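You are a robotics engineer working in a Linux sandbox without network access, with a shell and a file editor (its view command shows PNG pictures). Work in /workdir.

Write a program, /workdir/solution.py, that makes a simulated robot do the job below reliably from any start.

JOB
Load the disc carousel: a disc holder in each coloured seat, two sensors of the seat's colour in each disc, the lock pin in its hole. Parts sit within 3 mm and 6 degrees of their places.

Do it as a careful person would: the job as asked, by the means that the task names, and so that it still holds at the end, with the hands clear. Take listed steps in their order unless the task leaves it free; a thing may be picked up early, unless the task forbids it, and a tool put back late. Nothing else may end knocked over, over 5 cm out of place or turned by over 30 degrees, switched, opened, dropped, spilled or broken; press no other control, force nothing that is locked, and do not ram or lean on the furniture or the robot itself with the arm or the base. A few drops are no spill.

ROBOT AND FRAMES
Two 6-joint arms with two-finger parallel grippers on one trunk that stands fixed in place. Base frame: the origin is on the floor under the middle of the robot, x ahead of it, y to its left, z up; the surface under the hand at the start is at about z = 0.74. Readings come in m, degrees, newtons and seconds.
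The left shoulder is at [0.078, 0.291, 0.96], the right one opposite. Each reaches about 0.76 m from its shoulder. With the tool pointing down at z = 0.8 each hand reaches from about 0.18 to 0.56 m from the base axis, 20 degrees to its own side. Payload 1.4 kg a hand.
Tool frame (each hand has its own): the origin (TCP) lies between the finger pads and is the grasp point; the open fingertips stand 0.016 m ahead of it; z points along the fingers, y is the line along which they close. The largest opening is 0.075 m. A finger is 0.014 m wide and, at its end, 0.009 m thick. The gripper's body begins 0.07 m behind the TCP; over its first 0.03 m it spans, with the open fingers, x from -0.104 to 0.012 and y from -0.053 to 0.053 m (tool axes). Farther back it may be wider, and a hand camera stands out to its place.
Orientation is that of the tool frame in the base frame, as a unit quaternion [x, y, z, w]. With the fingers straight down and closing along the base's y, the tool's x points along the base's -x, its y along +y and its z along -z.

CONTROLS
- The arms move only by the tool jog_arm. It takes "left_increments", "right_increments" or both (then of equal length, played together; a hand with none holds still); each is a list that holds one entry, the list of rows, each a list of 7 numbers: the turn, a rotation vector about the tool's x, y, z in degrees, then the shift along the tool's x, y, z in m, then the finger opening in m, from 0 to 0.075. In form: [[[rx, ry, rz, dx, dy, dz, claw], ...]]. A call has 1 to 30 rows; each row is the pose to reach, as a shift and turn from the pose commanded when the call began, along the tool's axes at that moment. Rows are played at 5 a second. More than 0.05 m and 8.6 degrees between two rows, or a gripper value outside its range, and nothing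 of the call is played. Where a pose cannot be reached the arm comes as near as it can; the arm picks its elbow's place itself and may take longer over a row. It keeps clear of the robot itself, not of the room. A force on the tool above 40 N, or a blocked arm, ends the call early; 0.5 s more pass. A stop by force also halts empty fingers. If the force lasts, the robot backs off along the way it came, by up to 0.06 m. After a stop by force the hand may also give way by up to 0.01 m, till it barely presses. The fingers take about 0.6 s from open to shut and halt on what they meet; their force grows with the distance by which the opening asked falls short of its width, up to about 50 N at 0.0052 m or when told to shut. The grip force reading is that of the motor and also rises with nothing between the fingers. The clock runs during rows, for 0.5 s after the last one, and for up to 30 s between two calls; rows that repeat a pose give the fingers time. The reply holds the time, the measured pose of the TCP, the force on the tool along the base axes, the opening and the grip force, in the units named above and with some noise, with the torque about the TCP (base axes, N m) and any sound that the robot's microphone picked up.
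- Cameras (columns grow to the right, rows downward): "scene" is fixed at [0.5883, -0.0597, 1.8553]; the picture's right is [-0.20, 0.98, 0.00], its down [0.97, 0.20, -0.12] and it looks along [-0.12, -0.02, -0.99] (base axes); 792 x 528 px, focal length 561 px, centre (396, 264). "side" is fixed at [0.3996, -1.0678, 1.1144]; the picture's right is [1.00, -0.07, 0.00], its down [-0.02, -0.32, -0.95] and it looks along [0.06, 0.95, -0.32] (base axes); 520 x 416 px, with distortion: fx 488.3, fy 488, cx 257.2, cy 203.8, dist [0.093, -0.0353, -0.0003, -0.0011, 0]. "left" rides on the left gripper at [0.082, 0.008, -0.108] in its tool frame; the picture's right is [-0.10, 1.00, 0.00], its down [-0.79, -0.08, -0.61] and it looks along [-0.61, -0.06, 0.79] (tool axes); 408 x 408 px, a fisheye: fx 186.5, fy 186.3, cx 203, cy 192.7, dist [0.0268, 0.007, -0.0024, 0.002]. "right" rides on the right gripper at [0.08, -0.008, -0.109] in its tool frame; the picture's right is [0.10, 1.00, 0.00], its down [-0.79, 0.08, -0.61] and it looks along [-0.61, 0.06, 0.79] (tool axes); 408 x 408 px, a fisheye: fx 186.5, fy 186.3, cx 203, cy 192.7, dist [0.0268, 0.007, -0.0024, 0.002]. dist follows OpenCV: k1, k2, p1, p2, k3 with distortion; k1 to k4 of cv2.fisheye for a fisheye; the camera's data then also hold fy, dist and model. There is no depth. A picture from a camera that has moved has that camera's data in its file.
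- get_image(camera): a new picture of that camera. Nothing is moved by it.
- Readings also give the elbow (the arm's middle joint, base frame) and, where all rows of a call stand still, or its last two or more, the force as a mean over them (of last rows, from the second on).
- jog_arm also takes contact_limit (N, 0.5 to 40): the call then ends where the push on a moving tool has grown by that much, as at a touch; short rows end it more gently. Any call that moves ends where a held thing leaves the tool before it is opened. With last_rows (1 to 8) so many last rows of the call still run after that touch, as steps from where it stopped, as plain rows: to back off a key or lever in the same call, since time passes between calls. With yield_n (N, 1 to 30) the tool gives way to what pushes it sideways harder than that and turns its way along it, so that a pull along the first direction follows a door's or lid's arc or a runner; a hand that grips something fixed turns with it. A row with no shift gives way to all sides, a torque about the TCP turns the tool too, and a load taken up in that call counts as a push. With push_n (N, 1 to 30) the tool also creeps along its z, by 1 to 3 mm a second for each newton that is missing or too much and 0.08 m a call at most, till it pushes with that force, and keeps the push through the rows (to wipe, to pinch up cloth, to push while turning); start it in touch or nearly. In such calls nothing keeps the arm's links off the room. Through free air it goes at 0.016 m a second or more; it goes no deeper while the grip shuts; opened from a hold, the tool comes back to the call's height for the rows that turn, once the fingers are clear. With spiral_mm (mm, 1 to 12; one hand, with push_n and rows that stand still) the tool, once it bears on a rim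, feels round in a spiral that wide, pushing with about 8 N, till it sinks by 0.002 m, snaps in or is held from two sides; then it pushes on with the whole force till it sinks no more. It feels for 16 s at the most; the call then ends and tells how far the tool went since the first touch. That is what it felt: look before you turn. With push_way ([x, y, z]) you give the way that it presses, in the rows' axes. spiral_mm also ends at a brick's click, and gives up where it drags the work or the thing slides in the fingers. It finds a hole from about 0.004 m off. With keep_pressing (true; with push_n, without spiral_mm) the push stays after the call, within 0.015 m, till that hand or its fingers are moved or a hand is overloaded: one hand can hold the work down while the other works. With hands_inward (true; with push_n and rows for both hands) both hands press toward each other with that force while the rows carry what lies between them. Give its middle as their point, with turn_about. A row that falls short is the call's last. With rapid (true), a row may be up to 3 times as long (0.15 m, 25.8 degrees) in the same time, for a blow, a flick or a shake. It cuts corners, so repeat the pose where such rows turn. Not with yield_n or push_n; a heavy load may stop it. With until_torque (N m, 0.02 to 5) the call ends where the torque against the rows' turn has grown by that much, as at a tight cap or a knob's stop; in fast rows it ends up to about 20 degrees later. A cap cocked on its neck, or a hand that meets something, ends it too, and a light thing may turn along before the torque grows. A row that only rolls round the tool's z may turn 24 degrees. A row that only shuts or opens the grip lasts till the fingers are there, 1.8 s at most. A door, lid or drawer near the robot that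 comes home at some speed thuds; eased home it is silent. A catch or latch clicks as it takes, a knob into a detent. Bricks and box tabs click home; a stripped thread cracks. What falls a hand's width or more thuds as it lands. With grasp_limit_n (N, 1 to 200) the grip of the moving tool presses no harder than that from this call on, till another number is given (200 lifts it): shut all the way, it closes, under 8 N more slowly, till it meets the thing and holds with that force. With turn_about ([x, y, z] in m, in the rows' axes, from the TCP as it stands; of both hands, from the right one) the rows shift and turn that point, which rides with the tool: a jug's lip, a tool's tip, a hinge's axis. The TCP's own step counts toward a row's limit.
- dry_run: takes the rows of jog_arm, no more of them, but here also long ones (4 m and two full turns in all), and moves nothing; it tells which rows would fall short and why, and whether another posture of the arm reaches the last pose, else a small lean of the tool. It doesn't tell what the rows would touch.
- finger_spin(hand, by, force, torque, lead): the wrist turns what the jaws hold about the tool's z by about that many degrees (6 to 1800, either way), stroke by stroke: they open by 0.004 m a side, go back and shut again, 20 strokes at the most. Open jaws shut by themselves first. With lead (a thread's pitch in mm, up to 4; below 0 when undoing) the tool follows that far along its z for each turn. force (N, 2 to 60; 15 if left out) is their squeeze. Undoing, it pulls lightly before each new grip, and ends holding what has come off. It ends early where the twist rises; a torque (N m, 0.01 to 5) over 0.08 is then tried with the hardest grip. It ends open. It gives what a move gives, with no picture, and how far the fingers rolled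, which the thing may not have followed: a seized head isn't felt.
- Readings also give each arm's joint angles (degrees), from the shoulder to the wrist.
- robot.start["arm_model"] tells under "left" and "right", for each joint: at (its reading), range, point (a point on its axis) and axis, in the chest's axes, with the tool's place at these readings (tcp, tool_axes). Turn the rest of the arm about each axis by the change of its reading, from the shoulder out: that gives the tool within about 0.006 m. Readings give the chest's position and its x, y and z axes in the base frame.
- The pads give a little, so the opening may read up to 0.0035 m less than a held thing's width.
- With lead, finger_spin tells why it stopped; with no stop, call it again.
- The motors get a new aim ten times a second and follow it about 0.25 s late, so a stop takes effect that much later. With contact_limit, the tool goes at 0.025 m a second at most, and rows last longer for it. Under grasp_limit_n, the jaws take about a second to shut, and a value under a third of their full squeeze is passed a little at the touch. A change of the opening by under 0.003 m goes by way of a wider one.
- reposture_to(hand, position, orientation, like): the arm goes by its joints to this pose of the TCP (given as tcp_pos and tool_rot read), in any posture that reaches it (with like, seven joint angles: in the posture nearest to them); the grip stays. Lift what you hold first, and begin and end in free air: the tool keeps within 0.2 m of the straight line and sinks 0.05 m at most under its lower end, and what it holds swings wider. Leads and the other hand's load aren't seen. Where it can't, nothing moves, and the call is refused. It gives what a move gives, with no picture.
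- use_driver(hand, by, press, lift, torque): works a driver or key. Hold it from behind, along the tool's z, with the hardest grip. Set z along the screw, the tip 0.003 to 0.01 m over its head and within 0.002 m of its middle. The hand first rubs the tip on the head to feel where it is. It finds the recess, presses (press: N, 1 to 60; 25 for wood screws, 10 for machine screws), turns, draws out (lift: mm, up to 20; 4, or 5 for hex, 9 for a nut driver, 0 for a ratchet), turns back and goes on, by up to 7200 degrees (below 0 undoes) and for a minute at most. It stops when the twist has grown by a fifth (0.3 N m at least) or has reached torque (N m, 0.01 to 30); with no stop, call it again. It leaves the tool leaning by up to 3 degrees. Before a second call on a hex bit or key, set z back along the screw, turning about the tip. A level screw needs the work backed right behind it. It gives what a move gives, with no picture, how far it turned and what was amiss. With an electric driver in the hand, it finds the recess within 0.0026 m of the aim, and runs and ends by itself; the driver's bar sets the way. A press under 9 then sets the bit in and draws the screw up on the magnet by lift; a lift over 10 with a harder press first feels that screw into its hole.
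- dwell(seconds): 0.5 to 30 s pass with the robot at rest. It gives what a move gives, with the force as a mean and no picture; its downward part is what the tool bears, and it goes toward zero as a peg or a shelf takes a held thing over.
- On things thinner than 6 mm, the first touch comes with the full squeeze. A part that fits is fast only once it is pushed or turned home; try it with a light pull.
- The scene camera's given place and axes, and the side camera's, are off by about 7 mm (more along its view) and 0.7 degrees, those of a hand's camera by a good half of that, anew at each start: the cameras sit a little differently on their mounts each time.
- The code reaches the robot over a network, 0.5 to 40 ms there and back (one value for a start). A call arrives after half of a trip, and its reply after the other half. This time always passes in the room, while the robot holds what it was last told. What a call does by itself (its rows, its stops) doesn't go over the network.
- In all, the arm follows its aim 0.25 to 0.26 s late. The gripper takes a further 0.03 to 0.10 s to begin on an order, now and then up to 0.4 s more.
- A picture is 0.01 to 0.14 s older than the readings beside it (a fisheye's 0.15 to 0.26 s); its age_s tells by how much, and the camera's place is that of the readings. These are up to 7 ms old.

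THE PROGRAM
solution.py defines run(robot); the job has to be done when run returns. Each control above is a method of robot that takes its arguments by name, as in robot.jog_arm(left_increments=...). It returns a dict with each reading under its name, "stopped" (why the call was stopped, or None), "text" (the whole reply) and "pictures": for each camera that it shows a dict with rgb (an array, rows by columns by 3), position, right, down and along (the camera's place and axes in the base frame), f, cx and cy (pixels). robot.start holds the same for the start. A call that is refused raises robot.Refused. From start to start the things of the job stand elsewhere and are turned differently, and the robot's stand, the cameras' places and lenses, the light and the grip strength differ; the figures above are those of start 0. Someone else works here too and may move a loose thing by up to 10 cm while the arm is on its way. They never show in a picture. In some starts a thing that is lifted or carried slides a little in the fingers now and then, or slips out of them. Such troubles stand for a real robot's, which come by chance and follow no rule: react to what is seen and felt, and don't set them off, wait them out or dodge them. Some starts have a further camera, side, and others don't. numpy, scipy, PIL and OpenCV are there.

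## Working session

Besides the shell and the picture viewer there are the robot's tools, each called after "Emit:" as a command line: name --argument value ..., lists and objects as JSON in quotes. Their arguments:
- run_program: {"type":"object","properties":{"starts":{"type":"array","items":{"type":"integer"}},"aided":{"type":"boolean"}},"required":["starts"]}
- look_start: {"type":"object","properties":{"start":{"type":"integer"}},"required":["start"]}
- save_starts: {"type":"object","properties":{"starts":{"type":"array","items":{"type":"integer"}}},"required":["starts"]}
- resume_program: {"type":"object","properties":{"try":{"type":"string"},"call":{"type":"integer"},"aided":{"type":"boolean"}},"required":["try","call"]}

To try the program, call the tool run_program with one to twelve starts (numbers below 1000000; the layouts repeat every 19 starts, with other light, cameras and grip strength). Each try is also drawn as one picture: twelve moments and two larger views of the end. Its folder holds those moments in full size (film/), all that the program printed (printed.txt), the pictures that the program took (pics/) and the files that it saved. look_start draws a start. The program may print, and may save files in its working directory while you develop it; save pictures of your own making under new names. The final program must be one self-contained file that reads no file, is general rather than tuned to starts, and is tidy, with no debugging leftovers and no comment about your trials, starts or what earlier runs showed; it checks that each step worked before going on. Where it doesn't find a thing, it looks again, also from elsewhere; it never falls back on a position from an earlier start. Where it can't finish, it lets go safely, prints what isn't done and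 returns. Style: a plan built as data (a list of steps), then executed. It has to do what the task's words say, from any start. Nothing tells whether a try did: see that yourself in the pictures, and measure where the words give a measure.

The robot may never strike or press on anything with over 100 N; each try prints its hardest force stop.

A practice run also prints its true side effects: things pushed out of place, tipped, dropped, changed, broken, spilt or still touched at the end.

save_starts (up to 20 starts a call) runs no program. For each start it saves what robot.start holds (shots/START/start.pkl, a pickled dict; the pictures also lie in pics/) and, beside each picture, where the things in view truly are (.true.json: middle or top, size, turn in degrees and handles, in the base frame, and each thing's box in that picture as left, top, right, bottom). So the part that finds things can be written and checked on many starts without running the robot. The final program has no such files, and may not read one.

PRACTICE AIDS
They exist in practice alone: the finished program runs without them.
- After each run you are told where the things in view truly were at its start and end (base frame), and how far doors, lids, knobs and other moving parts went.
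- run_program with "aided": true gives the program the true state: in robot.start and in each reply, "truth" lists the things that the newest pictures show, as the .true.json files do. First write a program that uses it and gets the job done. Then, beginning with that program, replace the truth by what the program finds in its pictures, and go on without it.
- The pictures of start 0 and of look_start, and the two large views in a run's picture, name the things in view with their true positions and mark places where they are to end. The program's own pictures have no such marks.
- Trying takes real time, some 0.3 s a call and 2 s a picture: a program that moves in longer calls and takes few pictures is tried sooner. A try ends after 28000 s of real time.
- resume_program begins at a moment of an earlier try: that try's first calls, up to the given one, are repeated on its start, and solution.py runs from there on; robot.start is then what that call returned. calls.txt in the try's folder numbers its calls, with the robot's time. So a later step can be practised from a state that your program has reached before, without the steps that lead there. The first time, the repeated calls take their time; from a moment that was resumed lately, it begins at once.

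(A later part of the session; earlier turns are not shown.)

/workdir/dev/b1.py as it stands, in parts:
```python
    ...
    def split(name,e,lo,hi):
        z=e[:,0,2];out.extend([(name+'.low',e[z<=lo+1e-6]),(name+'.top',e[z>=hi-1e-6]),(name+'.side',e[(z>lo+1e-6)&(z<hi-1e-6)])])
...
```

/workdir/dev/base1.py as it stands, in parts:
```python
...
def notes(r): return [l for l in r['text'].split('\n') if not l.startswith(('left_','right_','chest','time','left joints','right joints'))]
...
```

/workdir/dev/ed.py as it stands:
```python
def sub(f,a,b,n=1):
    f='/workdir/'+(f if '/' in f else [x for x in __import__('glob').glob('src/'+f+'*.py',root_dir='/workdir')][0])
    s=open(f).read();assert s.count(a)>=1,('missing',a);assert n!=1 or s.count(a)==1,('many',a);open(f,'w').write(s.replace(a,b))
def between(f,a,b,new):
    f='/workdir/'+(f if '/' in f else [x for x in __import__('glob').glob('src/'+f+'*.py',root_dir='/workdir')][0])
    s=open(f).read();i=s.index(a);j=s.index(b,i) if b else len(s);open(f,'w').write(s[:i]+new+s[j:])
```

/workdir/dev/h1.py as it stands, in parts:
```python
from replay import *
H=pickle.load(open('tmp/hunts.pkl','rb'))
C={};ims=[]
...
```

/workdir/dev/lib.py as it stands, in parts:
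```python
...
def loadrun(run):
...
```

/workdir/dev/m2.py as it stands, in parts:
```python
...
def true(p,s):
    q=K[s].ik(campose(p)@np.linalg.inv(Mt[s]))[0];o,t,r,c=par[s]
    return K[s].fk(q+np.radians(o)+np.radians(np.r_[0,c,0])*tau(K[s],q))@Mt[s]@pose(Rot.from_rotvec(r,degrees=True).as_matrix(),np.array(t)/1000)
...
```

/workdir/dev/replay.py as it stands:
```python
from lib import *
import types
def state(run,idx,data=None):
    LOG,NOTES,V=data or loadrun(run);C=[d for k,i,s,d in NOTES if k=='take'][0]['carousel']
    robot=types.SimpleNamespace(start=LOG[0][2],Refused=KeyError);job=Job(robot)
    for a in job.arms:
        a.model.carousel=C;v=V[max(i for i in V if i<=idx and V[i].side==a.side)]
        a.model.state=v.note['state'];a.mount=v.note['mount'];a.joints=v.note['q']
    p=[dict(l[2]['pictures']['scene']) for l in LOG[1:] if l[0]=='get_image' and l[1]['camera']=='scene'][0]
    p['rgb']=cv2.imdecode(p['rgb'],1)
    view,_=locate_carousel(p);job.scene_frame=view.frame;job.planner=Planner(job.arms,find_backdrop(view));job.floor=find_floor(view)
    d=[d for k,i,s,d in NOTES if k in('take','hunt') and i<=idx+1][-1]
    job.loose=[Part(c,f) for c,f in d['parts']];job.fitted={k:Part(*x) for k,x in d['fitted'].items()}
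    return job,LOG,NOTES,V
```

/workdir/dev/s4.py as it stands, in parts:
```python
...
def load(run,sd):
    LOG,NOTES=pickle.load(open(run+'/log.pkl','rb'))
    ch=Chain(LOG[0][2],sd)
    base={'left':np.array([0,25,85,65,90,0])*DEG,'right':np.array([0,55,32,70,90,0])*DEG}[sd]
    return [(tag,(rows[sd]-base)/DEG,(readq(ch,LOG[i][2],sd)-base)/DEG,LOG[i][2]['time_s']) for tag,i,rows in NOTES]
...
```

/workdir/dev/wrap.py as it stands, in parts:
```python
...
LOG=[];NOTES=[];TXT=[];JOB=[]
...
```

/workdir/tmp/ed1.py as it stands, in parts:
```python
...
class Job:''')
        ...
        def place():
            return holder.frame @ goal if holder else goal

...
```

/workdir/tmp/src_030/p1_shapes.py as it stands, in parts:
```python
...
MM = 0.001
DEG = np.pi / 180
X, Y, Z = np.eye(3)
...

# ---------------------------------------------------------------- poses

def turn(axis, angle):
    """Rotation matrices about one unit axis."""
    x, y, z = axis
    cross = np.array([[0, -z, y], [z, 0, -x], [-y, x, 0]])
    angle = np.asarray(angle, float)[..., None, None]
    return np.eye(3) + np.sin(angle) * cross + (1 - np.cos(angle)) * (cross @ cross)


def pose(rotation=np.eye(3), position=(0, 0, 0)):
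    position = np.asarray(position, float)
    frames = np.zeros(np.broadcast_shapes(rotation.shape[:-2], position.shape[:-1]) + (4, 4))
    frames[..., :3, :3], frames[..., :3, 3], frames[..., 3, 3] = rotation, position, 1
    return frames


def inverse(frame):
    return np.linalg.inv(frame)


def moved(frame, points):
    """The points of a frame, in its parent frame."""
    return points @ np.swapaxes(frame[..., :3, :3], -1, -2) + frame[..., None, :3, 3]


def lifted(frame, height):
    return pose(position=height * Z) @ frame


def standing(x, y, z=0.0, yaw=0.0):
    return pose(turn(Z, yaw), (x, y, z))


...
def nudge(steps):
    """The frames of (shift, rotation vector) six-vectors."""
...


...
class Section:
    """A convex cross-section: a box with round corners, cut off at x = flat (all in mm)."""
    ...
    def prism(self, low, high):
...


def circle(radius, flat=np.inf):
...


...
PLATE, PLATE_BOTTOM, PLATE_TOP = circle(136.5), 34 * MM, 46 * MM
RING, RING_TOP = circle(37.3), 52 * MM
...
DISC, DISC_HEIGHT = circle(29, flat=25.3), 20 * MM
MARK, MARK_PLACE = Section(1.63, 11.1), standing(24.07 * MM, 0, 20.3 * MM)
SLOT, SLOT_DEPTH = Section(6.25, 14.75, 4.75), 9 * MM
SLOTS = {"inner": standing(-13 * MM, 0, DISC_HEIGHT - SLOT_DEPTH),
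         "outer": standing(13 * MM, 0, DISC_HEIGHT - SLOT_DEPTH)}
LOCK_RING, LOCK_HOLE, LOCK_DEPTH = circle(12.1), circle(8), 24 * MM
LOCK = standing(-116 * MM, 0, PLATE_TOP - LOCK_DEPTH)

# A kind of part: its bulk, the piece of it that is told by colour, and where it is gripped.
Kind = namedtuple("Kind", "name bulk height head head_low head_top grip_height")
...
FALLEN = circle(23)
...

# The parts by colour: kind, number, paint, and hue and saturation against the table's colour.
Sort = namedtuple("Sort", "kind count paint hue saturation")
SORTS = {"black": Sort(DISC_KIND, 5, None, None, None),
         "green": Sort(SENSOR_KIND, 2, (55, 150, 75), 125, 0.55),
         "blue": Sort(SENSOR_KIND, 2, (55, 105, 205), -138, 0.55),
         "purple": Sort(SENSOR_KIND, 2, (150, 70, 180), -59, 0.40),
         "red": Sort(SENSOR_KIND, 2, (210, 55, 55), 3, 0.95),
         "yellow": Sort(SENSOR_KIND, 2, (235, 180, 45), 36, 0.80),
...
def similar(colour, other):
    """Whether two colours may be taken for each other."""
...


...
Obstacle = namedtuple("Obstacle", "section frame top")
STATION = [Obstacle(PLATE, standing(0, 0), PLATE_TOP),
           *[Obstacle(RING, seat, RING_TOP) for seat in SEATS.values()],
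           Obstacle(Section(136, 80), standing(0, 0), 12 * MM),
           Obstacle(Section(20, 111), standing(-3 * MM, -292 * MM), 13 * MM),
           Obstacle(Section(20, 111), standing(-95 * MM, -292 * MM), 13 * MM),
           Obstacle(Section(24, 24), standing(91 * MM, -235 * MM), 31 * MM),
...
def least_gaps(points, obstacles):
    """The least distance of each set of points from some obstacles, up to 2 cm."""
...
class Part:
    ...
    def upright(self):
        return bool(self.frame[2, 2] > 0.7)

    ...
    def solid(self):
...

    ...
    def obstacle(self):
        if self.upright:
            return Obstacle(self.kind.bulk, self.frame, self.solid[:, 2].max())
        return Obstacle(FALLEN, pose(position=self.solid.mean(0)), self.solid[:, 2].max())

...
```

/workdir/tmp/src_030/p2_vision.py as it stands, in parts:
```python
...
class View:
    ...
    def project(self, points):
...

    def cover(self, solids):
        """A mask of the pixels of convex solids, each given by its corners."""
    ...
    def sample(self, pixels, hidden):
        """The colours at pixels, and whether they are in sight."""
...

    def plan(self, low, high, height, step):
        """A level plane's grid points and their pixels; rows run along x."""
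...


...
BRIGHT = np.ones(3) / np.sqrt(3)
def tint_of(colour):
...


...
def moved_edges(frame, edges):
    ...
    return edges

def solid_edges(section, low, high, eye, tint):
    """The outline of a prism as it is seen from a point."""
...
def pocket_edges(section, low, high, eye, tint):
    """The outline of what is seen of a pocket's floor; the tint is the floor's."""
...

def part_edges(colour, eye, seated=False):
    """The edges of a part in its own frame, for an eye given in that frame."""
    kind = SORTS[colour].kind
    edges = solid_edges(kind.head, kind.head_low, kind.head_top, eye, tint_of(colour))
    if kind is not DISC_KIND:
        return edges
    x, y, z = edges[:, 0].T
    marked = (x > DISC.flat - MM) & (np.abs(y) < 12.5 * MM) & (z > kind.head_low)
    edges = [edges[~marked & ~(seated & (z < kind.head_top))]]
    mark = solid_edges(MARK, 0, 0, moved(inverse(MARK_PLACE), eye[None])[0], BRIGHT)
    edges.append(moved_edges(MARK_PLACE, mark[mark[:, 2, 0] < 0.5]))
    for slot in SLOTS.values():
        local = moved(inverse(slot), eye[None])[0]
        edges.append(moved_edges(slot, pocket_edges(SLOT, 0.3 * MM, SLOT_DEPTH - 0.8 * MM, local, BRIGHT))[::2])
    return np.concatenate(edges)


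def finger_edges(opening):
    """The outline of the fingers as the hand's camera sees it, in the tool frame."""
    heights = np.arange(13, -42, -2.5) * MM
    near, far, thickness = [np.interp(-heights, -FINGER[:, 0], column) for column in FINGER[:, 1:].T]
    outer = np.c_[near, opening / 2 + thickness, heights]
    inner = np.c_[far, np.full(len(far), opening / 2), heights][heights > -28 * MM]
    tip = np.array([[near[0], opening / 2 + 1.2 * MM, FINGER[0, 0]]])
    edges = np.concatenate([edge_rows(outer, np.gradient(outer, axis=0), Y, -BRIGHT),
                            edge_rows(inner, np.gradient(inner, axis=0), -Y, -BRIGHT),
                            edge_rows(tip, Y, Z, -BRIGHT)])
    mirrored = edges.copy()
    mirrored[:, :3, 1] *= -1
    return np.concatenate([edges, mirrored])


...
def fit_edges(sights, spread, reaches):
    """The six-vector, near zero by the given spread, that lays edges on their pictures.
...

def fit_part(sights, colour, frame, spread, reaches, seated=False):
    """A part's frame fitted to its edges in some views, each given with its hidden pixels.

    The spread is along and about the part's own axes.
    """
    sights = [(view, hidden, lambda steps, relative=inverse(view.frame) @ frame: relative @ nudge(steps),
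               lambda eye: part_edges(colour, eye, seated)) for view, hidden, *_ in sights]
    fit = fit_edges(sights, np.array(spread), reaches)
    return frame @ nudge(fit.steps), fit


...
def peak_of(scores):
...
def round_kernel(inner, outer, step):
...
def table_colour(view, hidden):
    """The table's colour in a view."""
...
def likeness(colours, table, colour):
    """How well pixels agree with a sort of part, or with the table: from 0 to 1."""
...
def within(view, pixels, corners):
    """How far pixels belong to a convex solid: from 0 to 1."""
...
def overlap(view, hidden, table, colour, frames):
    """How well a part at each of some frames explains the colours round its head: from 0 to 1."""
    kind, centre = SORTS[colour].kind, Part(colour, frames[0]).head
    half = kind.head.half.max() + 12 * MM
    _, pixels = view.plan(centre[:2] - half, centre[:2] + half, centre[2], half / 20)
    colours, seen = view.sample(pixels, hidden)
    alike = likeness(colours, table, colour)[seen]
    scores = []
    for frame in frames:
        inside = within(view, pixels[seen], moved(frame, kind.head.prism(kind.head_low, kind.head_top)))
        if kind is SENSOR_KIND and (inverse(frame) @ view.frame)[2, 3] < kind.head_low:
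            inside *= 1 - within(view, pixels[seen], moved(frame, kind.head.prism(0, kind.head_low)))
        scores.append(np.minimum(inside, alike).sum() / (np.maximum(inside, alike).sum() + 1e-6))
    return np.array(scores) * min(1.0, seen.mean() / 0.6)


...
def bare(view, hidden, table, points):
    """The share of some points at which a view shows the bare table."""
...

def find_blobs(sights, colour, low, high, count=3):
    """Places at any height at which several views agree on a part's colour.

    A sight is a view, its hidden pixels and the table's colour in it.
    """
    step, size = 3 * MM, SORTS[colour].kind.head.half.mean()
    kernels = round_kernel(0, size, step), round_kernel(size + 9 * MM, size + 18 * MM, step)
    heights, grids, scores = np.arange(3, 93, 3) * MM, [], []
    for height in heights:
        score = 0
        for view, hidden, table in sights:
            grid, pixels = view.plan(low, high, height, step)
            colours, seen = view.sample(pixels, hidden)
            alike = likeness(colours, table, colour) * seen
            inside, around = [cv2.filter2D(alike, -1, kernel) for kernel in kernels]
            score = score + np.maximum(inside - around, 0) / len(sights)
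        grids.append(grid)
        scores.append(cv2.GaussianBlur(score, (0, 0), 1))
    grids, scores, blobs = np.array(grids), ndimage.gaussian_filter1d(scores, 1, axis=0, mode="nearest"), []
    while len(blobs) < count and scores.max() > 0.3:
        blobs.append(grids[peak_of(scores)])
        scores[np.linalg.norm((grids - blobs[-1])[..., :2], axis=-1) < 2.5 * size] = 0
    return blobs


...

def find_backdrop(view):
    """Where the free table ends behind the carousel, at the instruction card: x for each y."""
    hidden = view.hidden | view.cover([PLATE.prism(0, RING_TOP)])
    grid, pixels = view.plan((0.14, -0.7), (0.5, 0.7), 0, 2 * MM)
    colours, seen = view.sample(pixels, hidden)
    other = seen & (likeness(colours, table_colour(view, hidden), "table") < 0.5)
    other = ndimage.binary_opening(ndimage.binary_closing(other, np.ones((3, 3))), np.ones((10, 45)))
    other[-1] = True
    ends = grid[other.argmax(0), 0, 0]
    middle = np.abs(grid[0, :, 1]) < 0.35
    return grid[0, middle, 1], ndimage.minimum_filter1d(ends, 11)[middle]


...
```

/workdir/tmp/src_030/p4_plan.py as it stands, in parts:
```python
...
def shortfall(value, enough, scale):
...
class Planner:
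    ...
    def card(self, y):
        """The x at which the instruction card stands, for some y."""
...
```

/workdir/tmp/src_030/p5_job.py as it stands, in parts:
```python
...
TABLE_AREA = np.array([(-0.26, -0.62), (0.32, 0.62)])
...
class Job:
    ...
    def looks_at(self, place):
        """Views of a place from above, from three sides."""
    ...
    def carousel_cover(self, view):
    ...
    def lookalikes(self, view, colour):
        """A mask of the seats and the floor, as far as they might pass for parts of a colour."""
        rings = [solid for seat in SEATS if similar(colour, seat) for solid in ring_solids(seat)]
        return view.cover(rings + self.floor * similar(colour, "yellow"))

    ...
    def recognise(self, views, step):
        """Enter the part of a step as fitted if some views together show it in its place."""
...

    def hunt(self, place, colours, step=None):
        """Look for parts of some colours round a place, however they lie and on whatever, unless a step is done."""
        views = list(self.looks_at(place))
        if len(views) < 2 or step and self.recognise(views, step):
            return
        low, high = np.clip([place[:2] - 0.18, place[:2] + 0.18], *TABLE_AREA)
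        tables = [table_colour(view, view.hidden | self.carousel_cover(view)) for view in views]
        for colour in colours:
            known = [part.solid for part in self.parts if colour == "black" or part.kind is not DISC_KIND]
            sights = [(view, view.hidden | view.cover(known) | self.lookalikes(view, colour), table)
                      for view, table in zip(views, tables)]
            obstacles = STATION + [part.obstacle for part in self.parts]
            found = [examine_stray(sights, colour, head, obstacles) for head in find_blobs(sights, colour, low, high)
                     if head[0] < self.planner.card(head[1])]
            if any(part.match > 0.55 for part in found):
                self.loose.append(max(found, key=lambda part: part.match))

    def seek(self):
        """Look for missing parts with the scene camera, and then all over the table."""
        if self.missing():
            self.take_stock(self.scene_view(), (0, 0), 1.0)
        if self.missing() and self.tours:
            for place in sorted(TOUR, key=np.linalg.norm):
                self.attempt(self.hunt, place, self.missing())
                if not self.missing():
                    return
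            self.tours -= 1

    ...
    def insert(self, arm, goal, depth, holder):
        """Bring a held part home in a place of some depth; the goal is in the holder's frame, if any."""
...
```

View /workdir/tmp/a.png

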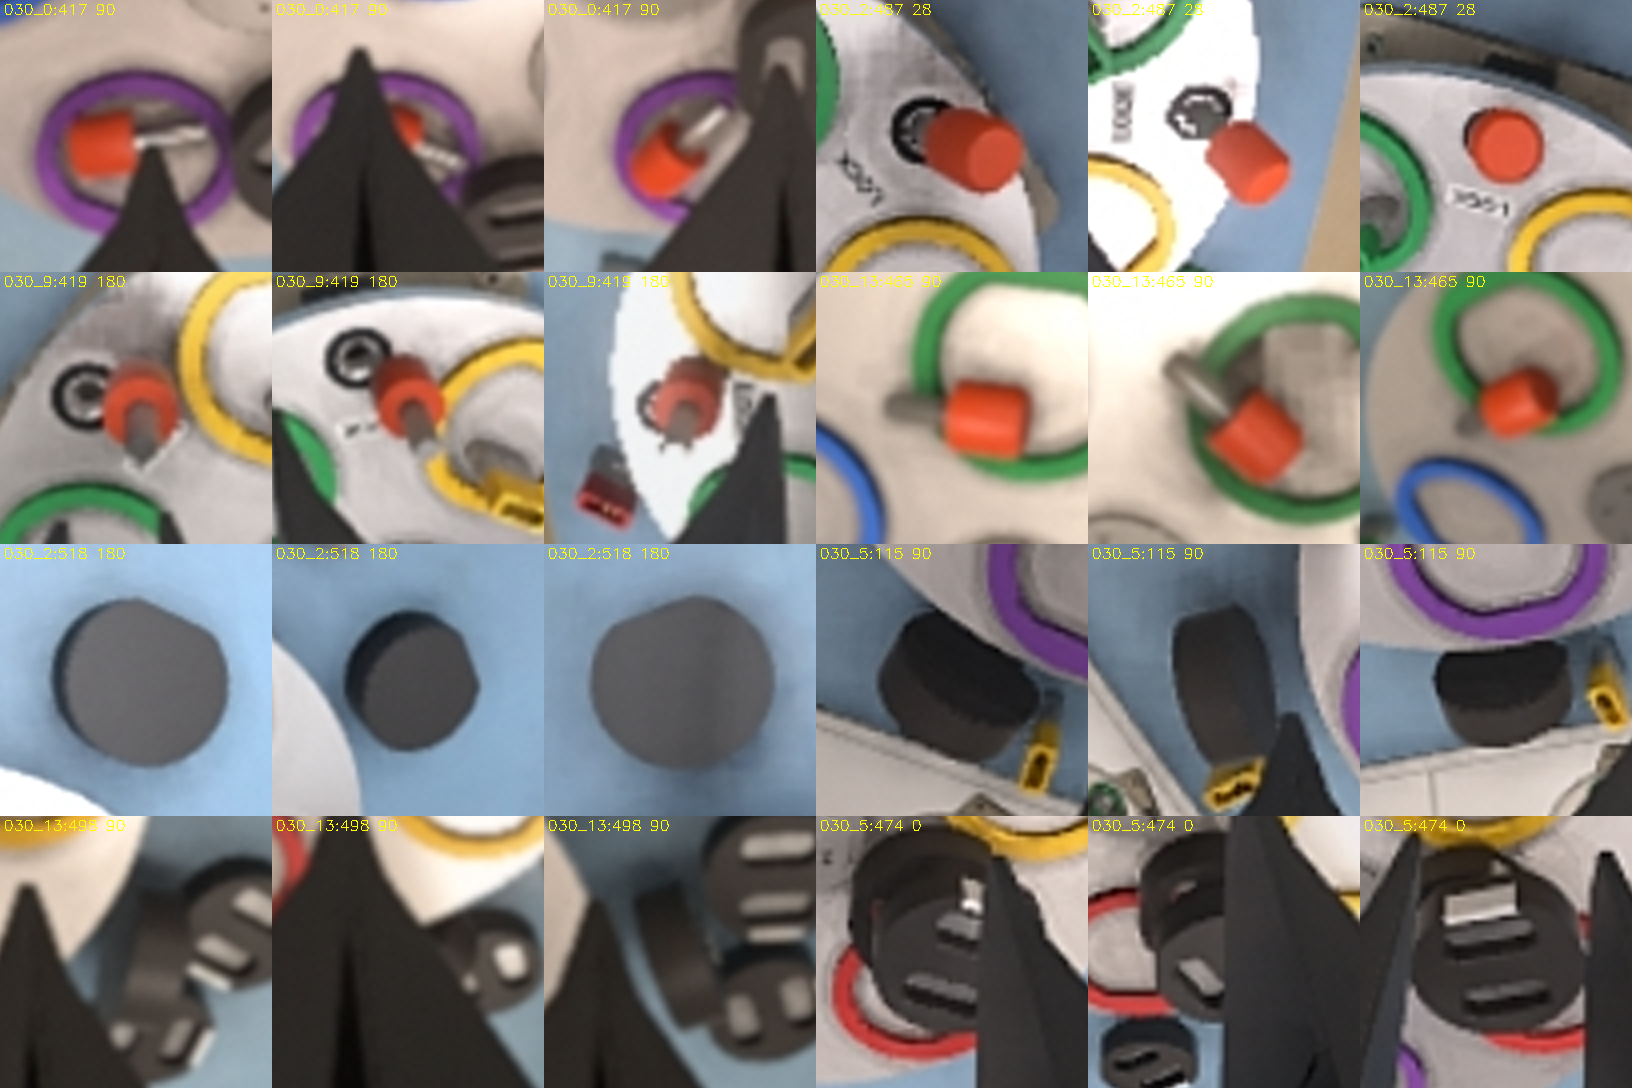

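```bash
cd /workdir && export OMP_NUM_THREADS=1 OPENBLAS_NUM_THREADS=1 && python3 - <<'E'
import json
for s in (0,1,2,3):
    for t in json.load(open(f'shots/{s}/pics/000_scene.true.json'))['things']:
        if 'pin' in t['name'] or s==0 and 'sensor' not in t['name'] and 'disc' not in t['name']: print(s,{k:v for k,v in t.items() if k!='box'})
E
cat > tmp/e1.py <<'E'
import sys;sys.path.insert(0,'dev')
from ed import *
between('p1','# A kind of part:','# The parts by colour','''# A kind of part: its bulk; its head, which is told by colour; the stem under that; where it is gripped.
Kind = namedtuple("Kind", "name bulk height head head_low head_top stem grip_height fallen")
DISC_KIND = Kind("disc holder", DISC, DISC_HEIGHT, DISC, 1.5 * MM, DISC_HEIGHT, None, 18 * MM, circle(31))
SENSOR_KIND = Kind("sensor", Section(5.5, 14, 3), 36 * MM, Section(5.3, 12.55, 3.5), 21.3 * MM, 36.7 * MM,
                   Section(5.4, 13, 3), 26 * MM, circle(23))
PIN_KIND = Kind("lock pin", circle(11.5), 46 * MM, circle(11.1), 24 * MM, 43.5 * MM, circle(4.5), 39 * MM, circle(25))
KINDS = (DISC_KIND, SENSOR_KIND, PIN_KIND)


def head_of(kind):
    return (kind.head_low + kind.head_top) / 2 * Z


def resting(kind, attitude):
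    """The frame of a part that rests on the table, turned somehow, with its middle over the origin."""
    lowest = (kind.bulk.prism(0, kind.height) @ attitude[2]).min()
    return pose(attitude, (*(-kind.height / 2 * attitude[:2, 2]), -lowest))


''')
sub('p1','''        return bool(self.frame[2, 2] > 0.7)''','''        return bool(self.frame[2, 2] > 0.94)''')
sub('p1','Obstacle(FALLEN, pose','Obstacle(self.kind.fallen, pose')
sub('p1','''LOCK_RING, LOCK_HOLE''','''HUB = circle(33)
LOCK_RING, LOCK_HOLE''')
between('p2','def part_edges','def finger_edges','''def detail_edges(kind, eye):
    """The edges that tell which way up a part is: its stem, or a disc's mark and slots."""
    if kind.stem:
        return solid_edges(kind.stem, 0, kind.head_low, eye, BRIGHT)
    mark = solid_edges(MARK, 0, 0, moved(inverse(MARK_PLACE), eye[None])[0], BRIGHT)
    edges = [moved_edges(MARK_PLACE, mark[mark[:, 2, 0] < 0.5])]
    for slot in SLOTS.values():
        local = moved(inverse(slot), eye[None])[0]
        edges.append(moved_edges(slot, pocket_edges(SLOT, 0.3 * MM, SLOT_DEPTH - 0.8 * MM, local, BRIGHT))[::2])
    return np.concatenate(edges)[:None if eye[2] > 2 * DISC_HEIGHT else 0]


def part_edges(colour, eye, seated=False):
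    """The edges of a part in its own frame, for an eye given in that frame."""
    kind = SORTS[colour].kind
    edges = solid_edges(kind.head, kind.head_low, kind.head_top, eye, tint_of(colour))
    if kind is not DISC_KIND:
        return edges
    x, y, z = edges[:, 0].T
    marked = (x > DISC.flat - MM) & (np.abs(y) < 12.5 * MM) & (z > kind.head_low)
    return np.concatenate([edges[~marked & ~(seated & (z < kind.head_top))], detail_edges(kind, eye)])


''')
sub('p2','''        if kind is SENSOR_KIND and (inverse(frame) @ view.frame)[2, 3] < kind.head_low:
            inside *= 1 - within(view, pixels[seen], moved(frame, kind.head.prism(0, kind.head_low)))''','''        if kind.stem and (view.frame - frame)[:3, 3] @ frame[:3, 2] < kind.head_low:
            inside *= 1 - within(view, pixels[seen], moved(frame, kind.stem.prism(0, kind.head_low)))''')
between('p2','def find_blobs','def find_backdrop','''def find_blobs(sights, colour, low, high, heights):
    """Places at some heights at which several views agree on a part's colour.

    A sight is a view, its hidden pixels and the table's colour in it.
    """
    step, size = 3 * MM, SORTS[colour].kind.head.half.mean()
    kernels = round_kernel(0, size, step), round_kernel(size + 9 * MM, size + 18 * MM, step)
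    grids, scores = [], []
    for height in np.arange(*heights, step):
        score = 0
        for view, hidden, table in sights:
            grid, pixels = view.plan(low, high, height, step)
            colours, seen = view.sample(pixels, hidden)
            alike = likeness(colours, table, colour) * seen
            inside, around = [cv2.filter2D(alike, -1, kernel) for kernel in kernels]
            score = score + np.maximum(inside - around, 0) / len(sights)
        grids.append(grid)
        scores.append(cv2.GaussianBlur(score, (0, 0), 1))
    grids, scores, blobs = np.array(grids), ndimage.gaussian_filter1d(scores, 1, axis=0, mode="nearest"), []
    while len(blobs) < 3 and scores.max() > 0.22:
        blobs.append(grids[peak_of(scores)])
        scores[np.linalg.norm((grids - blobs[-1])[..., :2], axis=-1) < 2 * size] = 0
    return blobs


def detail(sights, part):
    """How clearly the details of a part show, whatever lies behind them: from 0 to 1."""
    levels = [0.4] * 10
    for view, hidden, _ in sights:
        edges = detail_edges(part.kind, (inverse(part.frame) @ view.frame)[:3, 3])
        if len(edges):
            sides = edges[:, 0] + np.array([-1.3, 1.3])[:, None, None] * MM * edges[:, 2]
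            (inner, outer), seen = view.sample(view.project(moved(part.frame, sides)), hidden)
            levels.extend(np.tanh(np.linalg.norm(inner - outer, axis=1) / 35)[seen.all(0)])
    return np.mean(levels)


def squarely(part):
    """A part's frame, made level if it nearly is, and put on the table if it nearly is."""
    up, frame = part.frame[2, :3], part.frame
    axis = np.eye(3)[np.abs(up).argmax()] * np.sign(up)
    if up @ axis > np.cos(7 * DEG):
        head = pose(position=head_of(part.kind))
        frame = frame @ head @ nudge(np.r_[0, 0, 0, np.cross(axis, up)]) @ inverse(head)
    lowest = Part(part.colour, frame).solid[:, 2].min()
    return lifted(frame, -lowest * (lowest < 3.5 * MM))


def examine_stray(sights, colour, head, obstacles):
    """The part whose head is about at a place, however it lies on whatever is there."""
    def fitted(frame):
        about = pose(position=head_of(kind))
        spread = np.array([5 * MM] * 3 + [12 * DEG, 12 * DEG, 12 * DEG * (kind is not PIN_KIND)])
        return fit_part(sights, colour, frame, spread, (5, 4, 3, 2, 1.5), about=about)

    def rolled(frame):
        frames = frame @ pose(turn(Z, np.arange(0, 360, 10) * DEG))
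        scores = sum(overlap(*sight, colour, frames) for sight in sights)
        return frames[np.argmax(scores + [detail(sights, Part(colour, frame)) for frame in frames])]

    def stem_bare(frame):
        return np.mean([bare(*sight, moved(frame, np.linspace(3 * MM * Z, kind.height / 3 * Z, 4))) for sight in sights])

    def judged(frame):
        if kind is DISC_KIND:
            frame = rolled(fitted(frame)[0])
        frame, fit = fitted(frame)
        part = Part(colour, squarely(Part(colour, frame)), MM)
        match = np.mean(sorted(overlap(*sight, colour, [part.frame])[0] for sight in sights)[-2:])
        gap = min(part.solid[:, 2].min(), least_gaps(part.solid[None], obstacles)[0])
        part.notes = (match, fit.share, detail(sights, part), stem_bare(part.frame), gap)
        part.match = match * np.sqrt(fit.share) + (detail(sights, part) - 0.6 - stem_bare(part.frame)) / 2 - shortfall(-abs(gap), -2 * MM, 20 * MM) ** 0.5
        return part

    kind = SORTS[colour].kind
    attitudes = np.array([turn(Z, heading) @ turn(Y, tilt * 30 * DEG) @ turn(Z, roll * DEG)
                          for tilt, count in enumerate((1, 6, 10, 16, 10, 6, 1))
                          for heading in np.arange(count) * 360 / count * DEG
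                          for roll in range(0, 180 if kind is SENSOR_KIND else 1, 30)])
    frames = pose(attitudes, head - attitudes @ head_of(kind))
    scores = sum(overlap(*sight, colour, frames) for sight in sights) / len(sights) - np.array([*map(stem_bare, frames)]) / 3
    chosen = []
    for _ in range(6 if kind is DISC_KIND else 10):
        chosen.append(frames[scores.argmax()])
        scores[frames[:, :3, 2] @ chosen[-1][:3, 2] > 0.8] = -np.inf
    return max(map(judged, chosen), key=lambda part: part.match)


''')
between('p2','def fit_part','# ------','''def fit_part(sights, colour, frame, spread, reaches, seated=False, about=np.eye(4)):
    """A part's frame fitted to its edges in some views, each given with its hidden pixels.

    The spread is along and about the axes of a frame in the part's.
    """
    def shifted(steps):
        return frame @ about @ nudge(steps) @ back

    back = inverse(about)
    sights = [(view, hidden, lambda steps, eye=inverse(view.frame): eye @ shifted(steps),
               lambda eye: part_edges(colour, eye, seated)) for view, hidden, *_ in sights]
    fit = fit_edges(sights, np.array(spread), reaches)
    return shifted(fit.steps), fit


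''')
between('p5','    def hunt(','    def seek(','''    def strays(self, views, place, colour):
        """What some views show round a place of unknown parts of a colour, however they lie and on whatever."""
        known = [part.solid for part in self.parts if colour == "black" or part.kind is not DISC_KIND]
        obstacles = STATION + [part.obstacle for part in self.parts]
        for heights, area in (((3 * MM, PLATE_TOP), TABLE_AREA), ((PLATE_TOP, 0.1), PLATE_AREA)):
            low, high = np.clip([place[:2] - 0.2, place[:2] + 0.2], *area)
            sights = []
            for view in views if (high - low).min() > 0.02 else ():
                carousel = self.carousel_cover(view)
                hidden = view.hidden | view.cover(known) | self.lookalikes(view, colour) | carousel * (area is TABLE_AREA)
                sights.append((view, hidden, table_colour(view, view.hidden | carousel)))
            for head in find_blobs(sights, colour, low, high, heights) if sights else ():
                if head[0] < self.planner.card(head[1]):
                    yield examine_stray(sights, colour, head, obstacles)

    def hunt(self, place, colours, step=None):
        """Look for parts of some colours round a place, unless a step turns out to be done."""
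        views = list(self.looks_at(place))
        if len(views) < 2 or step and self.recognise(views, step):
            return
        for colour in colours:
            part = max(self.strays(views, place, colour), key=lambda part: part.match, default=None)
            if part and part.match > 0.5:
                self.loose.append(part)

''')
sub('p5','''        return view.cover(rings + self.floor * similar(colour, "yellow"))''','''        hub = [HUB.prism(PLATE_TOP, RING_TOP)] * (colour == "black")
        return view.cover(rings + hub + self.floor * similar(colour, "yellow"))''')
sub('p5','''TOUR = ''','''PLATE_AREA = np.array([(-0.16, -0.16), (0.16, 0.16)])
TOUR = ''')
E
python3 tmp/e1.py && cat > dev/h2.py <<'E'
from replay import *
H=pickle.load(open('tmp/hunts.pkl','rb'))
runs=sys.argv[1].split(',');only=sys.argv[2] if len(sys.argv)>2 else None
res=[]
for r in runs:
    data=loadrun(r);LOG,NOTES,V=data;car=[d for k,i,s,d in NOTES if k=='take'][0]['carousel']
    off=np.array((round(car[0,3]/.05-.6)*.05+.03,round(car[1,3]/.05-.6)*.05+.03,.74))
    job=None
    for run,i,col,views,tr in H:
        if run!=r or only and (col=='black')!=(only=='black'): continue
        d=[d for k,j,s,d in NOTES if k=='hunt' and j==i][0]
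        if job is None: job=state(run,i,data)[0]
        job.loose=[Part(c,f) for c,f in d['parts']]
        # earlier drops, from the truth
        for p in job.loose:
            for r2,i2,c2,_,t2 in H:
                if r2==r and i2<i and c2==p.colour and np.linalg.norm((np.subtract(t2[0]['centre'],car[:3,3])-p.frame[:3,3])[:2])<0.002:
                    p.frame=standing(*(np.subtract(t2[0]['centre'],off)-p.kind.height/2*Z),t2[0]['yaw']*DEG)
        t0=time.time();found=sorted(job.strays([V[j] for j in views],d['place'],col),key=lambda p:-p.match)
        c=np.subtract(tr[-1]['centre'],off)
        def s(p): return f"{p.match:.2f} d={np.linalg.norm(moved(p.frame,p.kind.height/2*Z[None])[0]-c)*1000:.0f} tilt={np.arccos(np.clip(p.frame[2,2],-1,1))/DEG:.0f} ({' '.join(f'{x:.2f}' for x in p.notes[:4])} {p.notes[4]*1000:.0f})"
        print(run[4:],i,col[:3],(c*1000).round().astype(int).tolist(),tr[-1]['tilt'],'|',s(found[0]) if found else 'NONE','| next',s(found[1]) if len(found)>1 else '',f'{time.time()-t0:.0f}s',flush=True)
        res.append((run,i,[(p.colour,p.frame) for p in found]))
    pickle.dump(res,open(f'tmp/found_{r}.pkl','wb'))
E
(python3 dev/h2.py 030_0,030_2,030_5 > tmp/o1.txt 2>&1 &  python3 dev/h2.py 030_9,030_11,030_13 > tmp/o2.txt 2>&1; wait); cat tmp/o1.txt tmp/o2.txt
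```

```text
0 {'name': 'lock pin', 'centre': [0.672, -0.33, 0.763], 'size': [0.023, 0.023, 0.046], 'yaw': -100.0, 'tilt': 0, 'foot_top_z': [0.74, 0.786]}
1 {'name': 'lock pin', 'centre': [0.525, -0.14, 0.763], 'size': [0.023, 0.023, 0.046], 'yaw': -158.0, 'tilt': 0, 'foot_top_z': [0.74, 0.786]}
2 {'name': 'lock pin', 'centre': [0.297, -0.133, 0.763], 'size': [0.023, 0.023, 0.046], 'yaw': 135.0, 'tilt': 0, 'foot_top_z': [0.74, 0.786]}
3 {'name': 'lock pin', 'centre': [0.424, -0.54, 0.763], 'size': [0.023, 0.023, 0.046], 'yaw': -150.0, 'tilt': 0, 'foot_top_z': [0.74, 0.786]}
Traceback (most recent call last):
  File "/workdir/dev/h2.py", line 1, in <module>
    from replay import *
  File "/workdir/dev/replay.py", line 1, in <module>
    from lib import *
  File "/workdir/dev/lib.py", line 2, in <module>
    for f in sorted(glob.glob('/workdir/src/p[0-9]*.py')): exec(compile(open(f).read(),f,'exec'))
                                                           ~~~~^^^^^^^^^^^^^^^^^^^^^^^^^^^^^^^^^^
  File "/workdir/src/p4_plan.py", line 64, in <module>
    GRASPS, ROUGH_GRASPS = grasps_of(square_holds, HEADINGS), grasps_of(rough_holds, np.arange(0, 360, 7.5) * DEG)
                           ~~~~~~~~~^^^^^^^^^^^^^^^^^^^^^^^^
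  File "/workdir/src/p4_plan.py", line 57, in grasps_of
    return {(kind, upright): [Grasp(inverse(resting(kind, upright)) @ pose(axes, point - axes @ PAD),
                                            ~~~~~~~^^^^^^^^^^^^^^^
  File "/workdir/src/p1_shapes.py", line 151, in resting
    lowest = (kind.bulk.prism(0, kind.height) @ attitude[2]).min()
                                                ~~~~~~~~^^^
TypeError: 'bool' object is not subscriptable
Traceback (most recent call last):
  File "/workdir/dev/h2.py", line 1, in <module>
    from replay import *
  File "/workdir/dev/replay.py", line 1, in <module>
    from lib import *
  File "/workdir/dev/lib.py", line 2, in <module>
    for f in sorted(glob.glob('/workdir/src/p[0-9]*.py')): exec(compile(open(f).read(),f,'exec'))
                                                           ~~~~^^^^^^^^^^^^^^^^^^^^^^^^^^^^^^^^^^
  File "/workdir/src/p4_plan.py", line 64, in <module>
    GRASPS, ROUGH_GRASPS = grasps_of(square_holds, HEADINGS), grasps_of(rough_holds, np.arange(0, 360, 7.5) * DEG)
                           ~~~~~~~~~^^^^^^^^^^^^^^^^^^^^^^^^
  File "/workdir/src/p4_plan.py", line 57, in grasps_of
    return {(kind, upright): [Grasp(inverse(resting(kind, upright)) @ pose(axes, point - axes @ PAD),
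                                            ~~~~~~~^^^^^^^^^^^^^^^
  File "/workdir/src/p1_shapes.py", line 151, in resting
    lowest = (kind.bulk.prism(0, kind.height) @ attitude[2]).min()
                                                ~~~~~~~~^^^
TypeError: 'bool' object is not subscriptable
```

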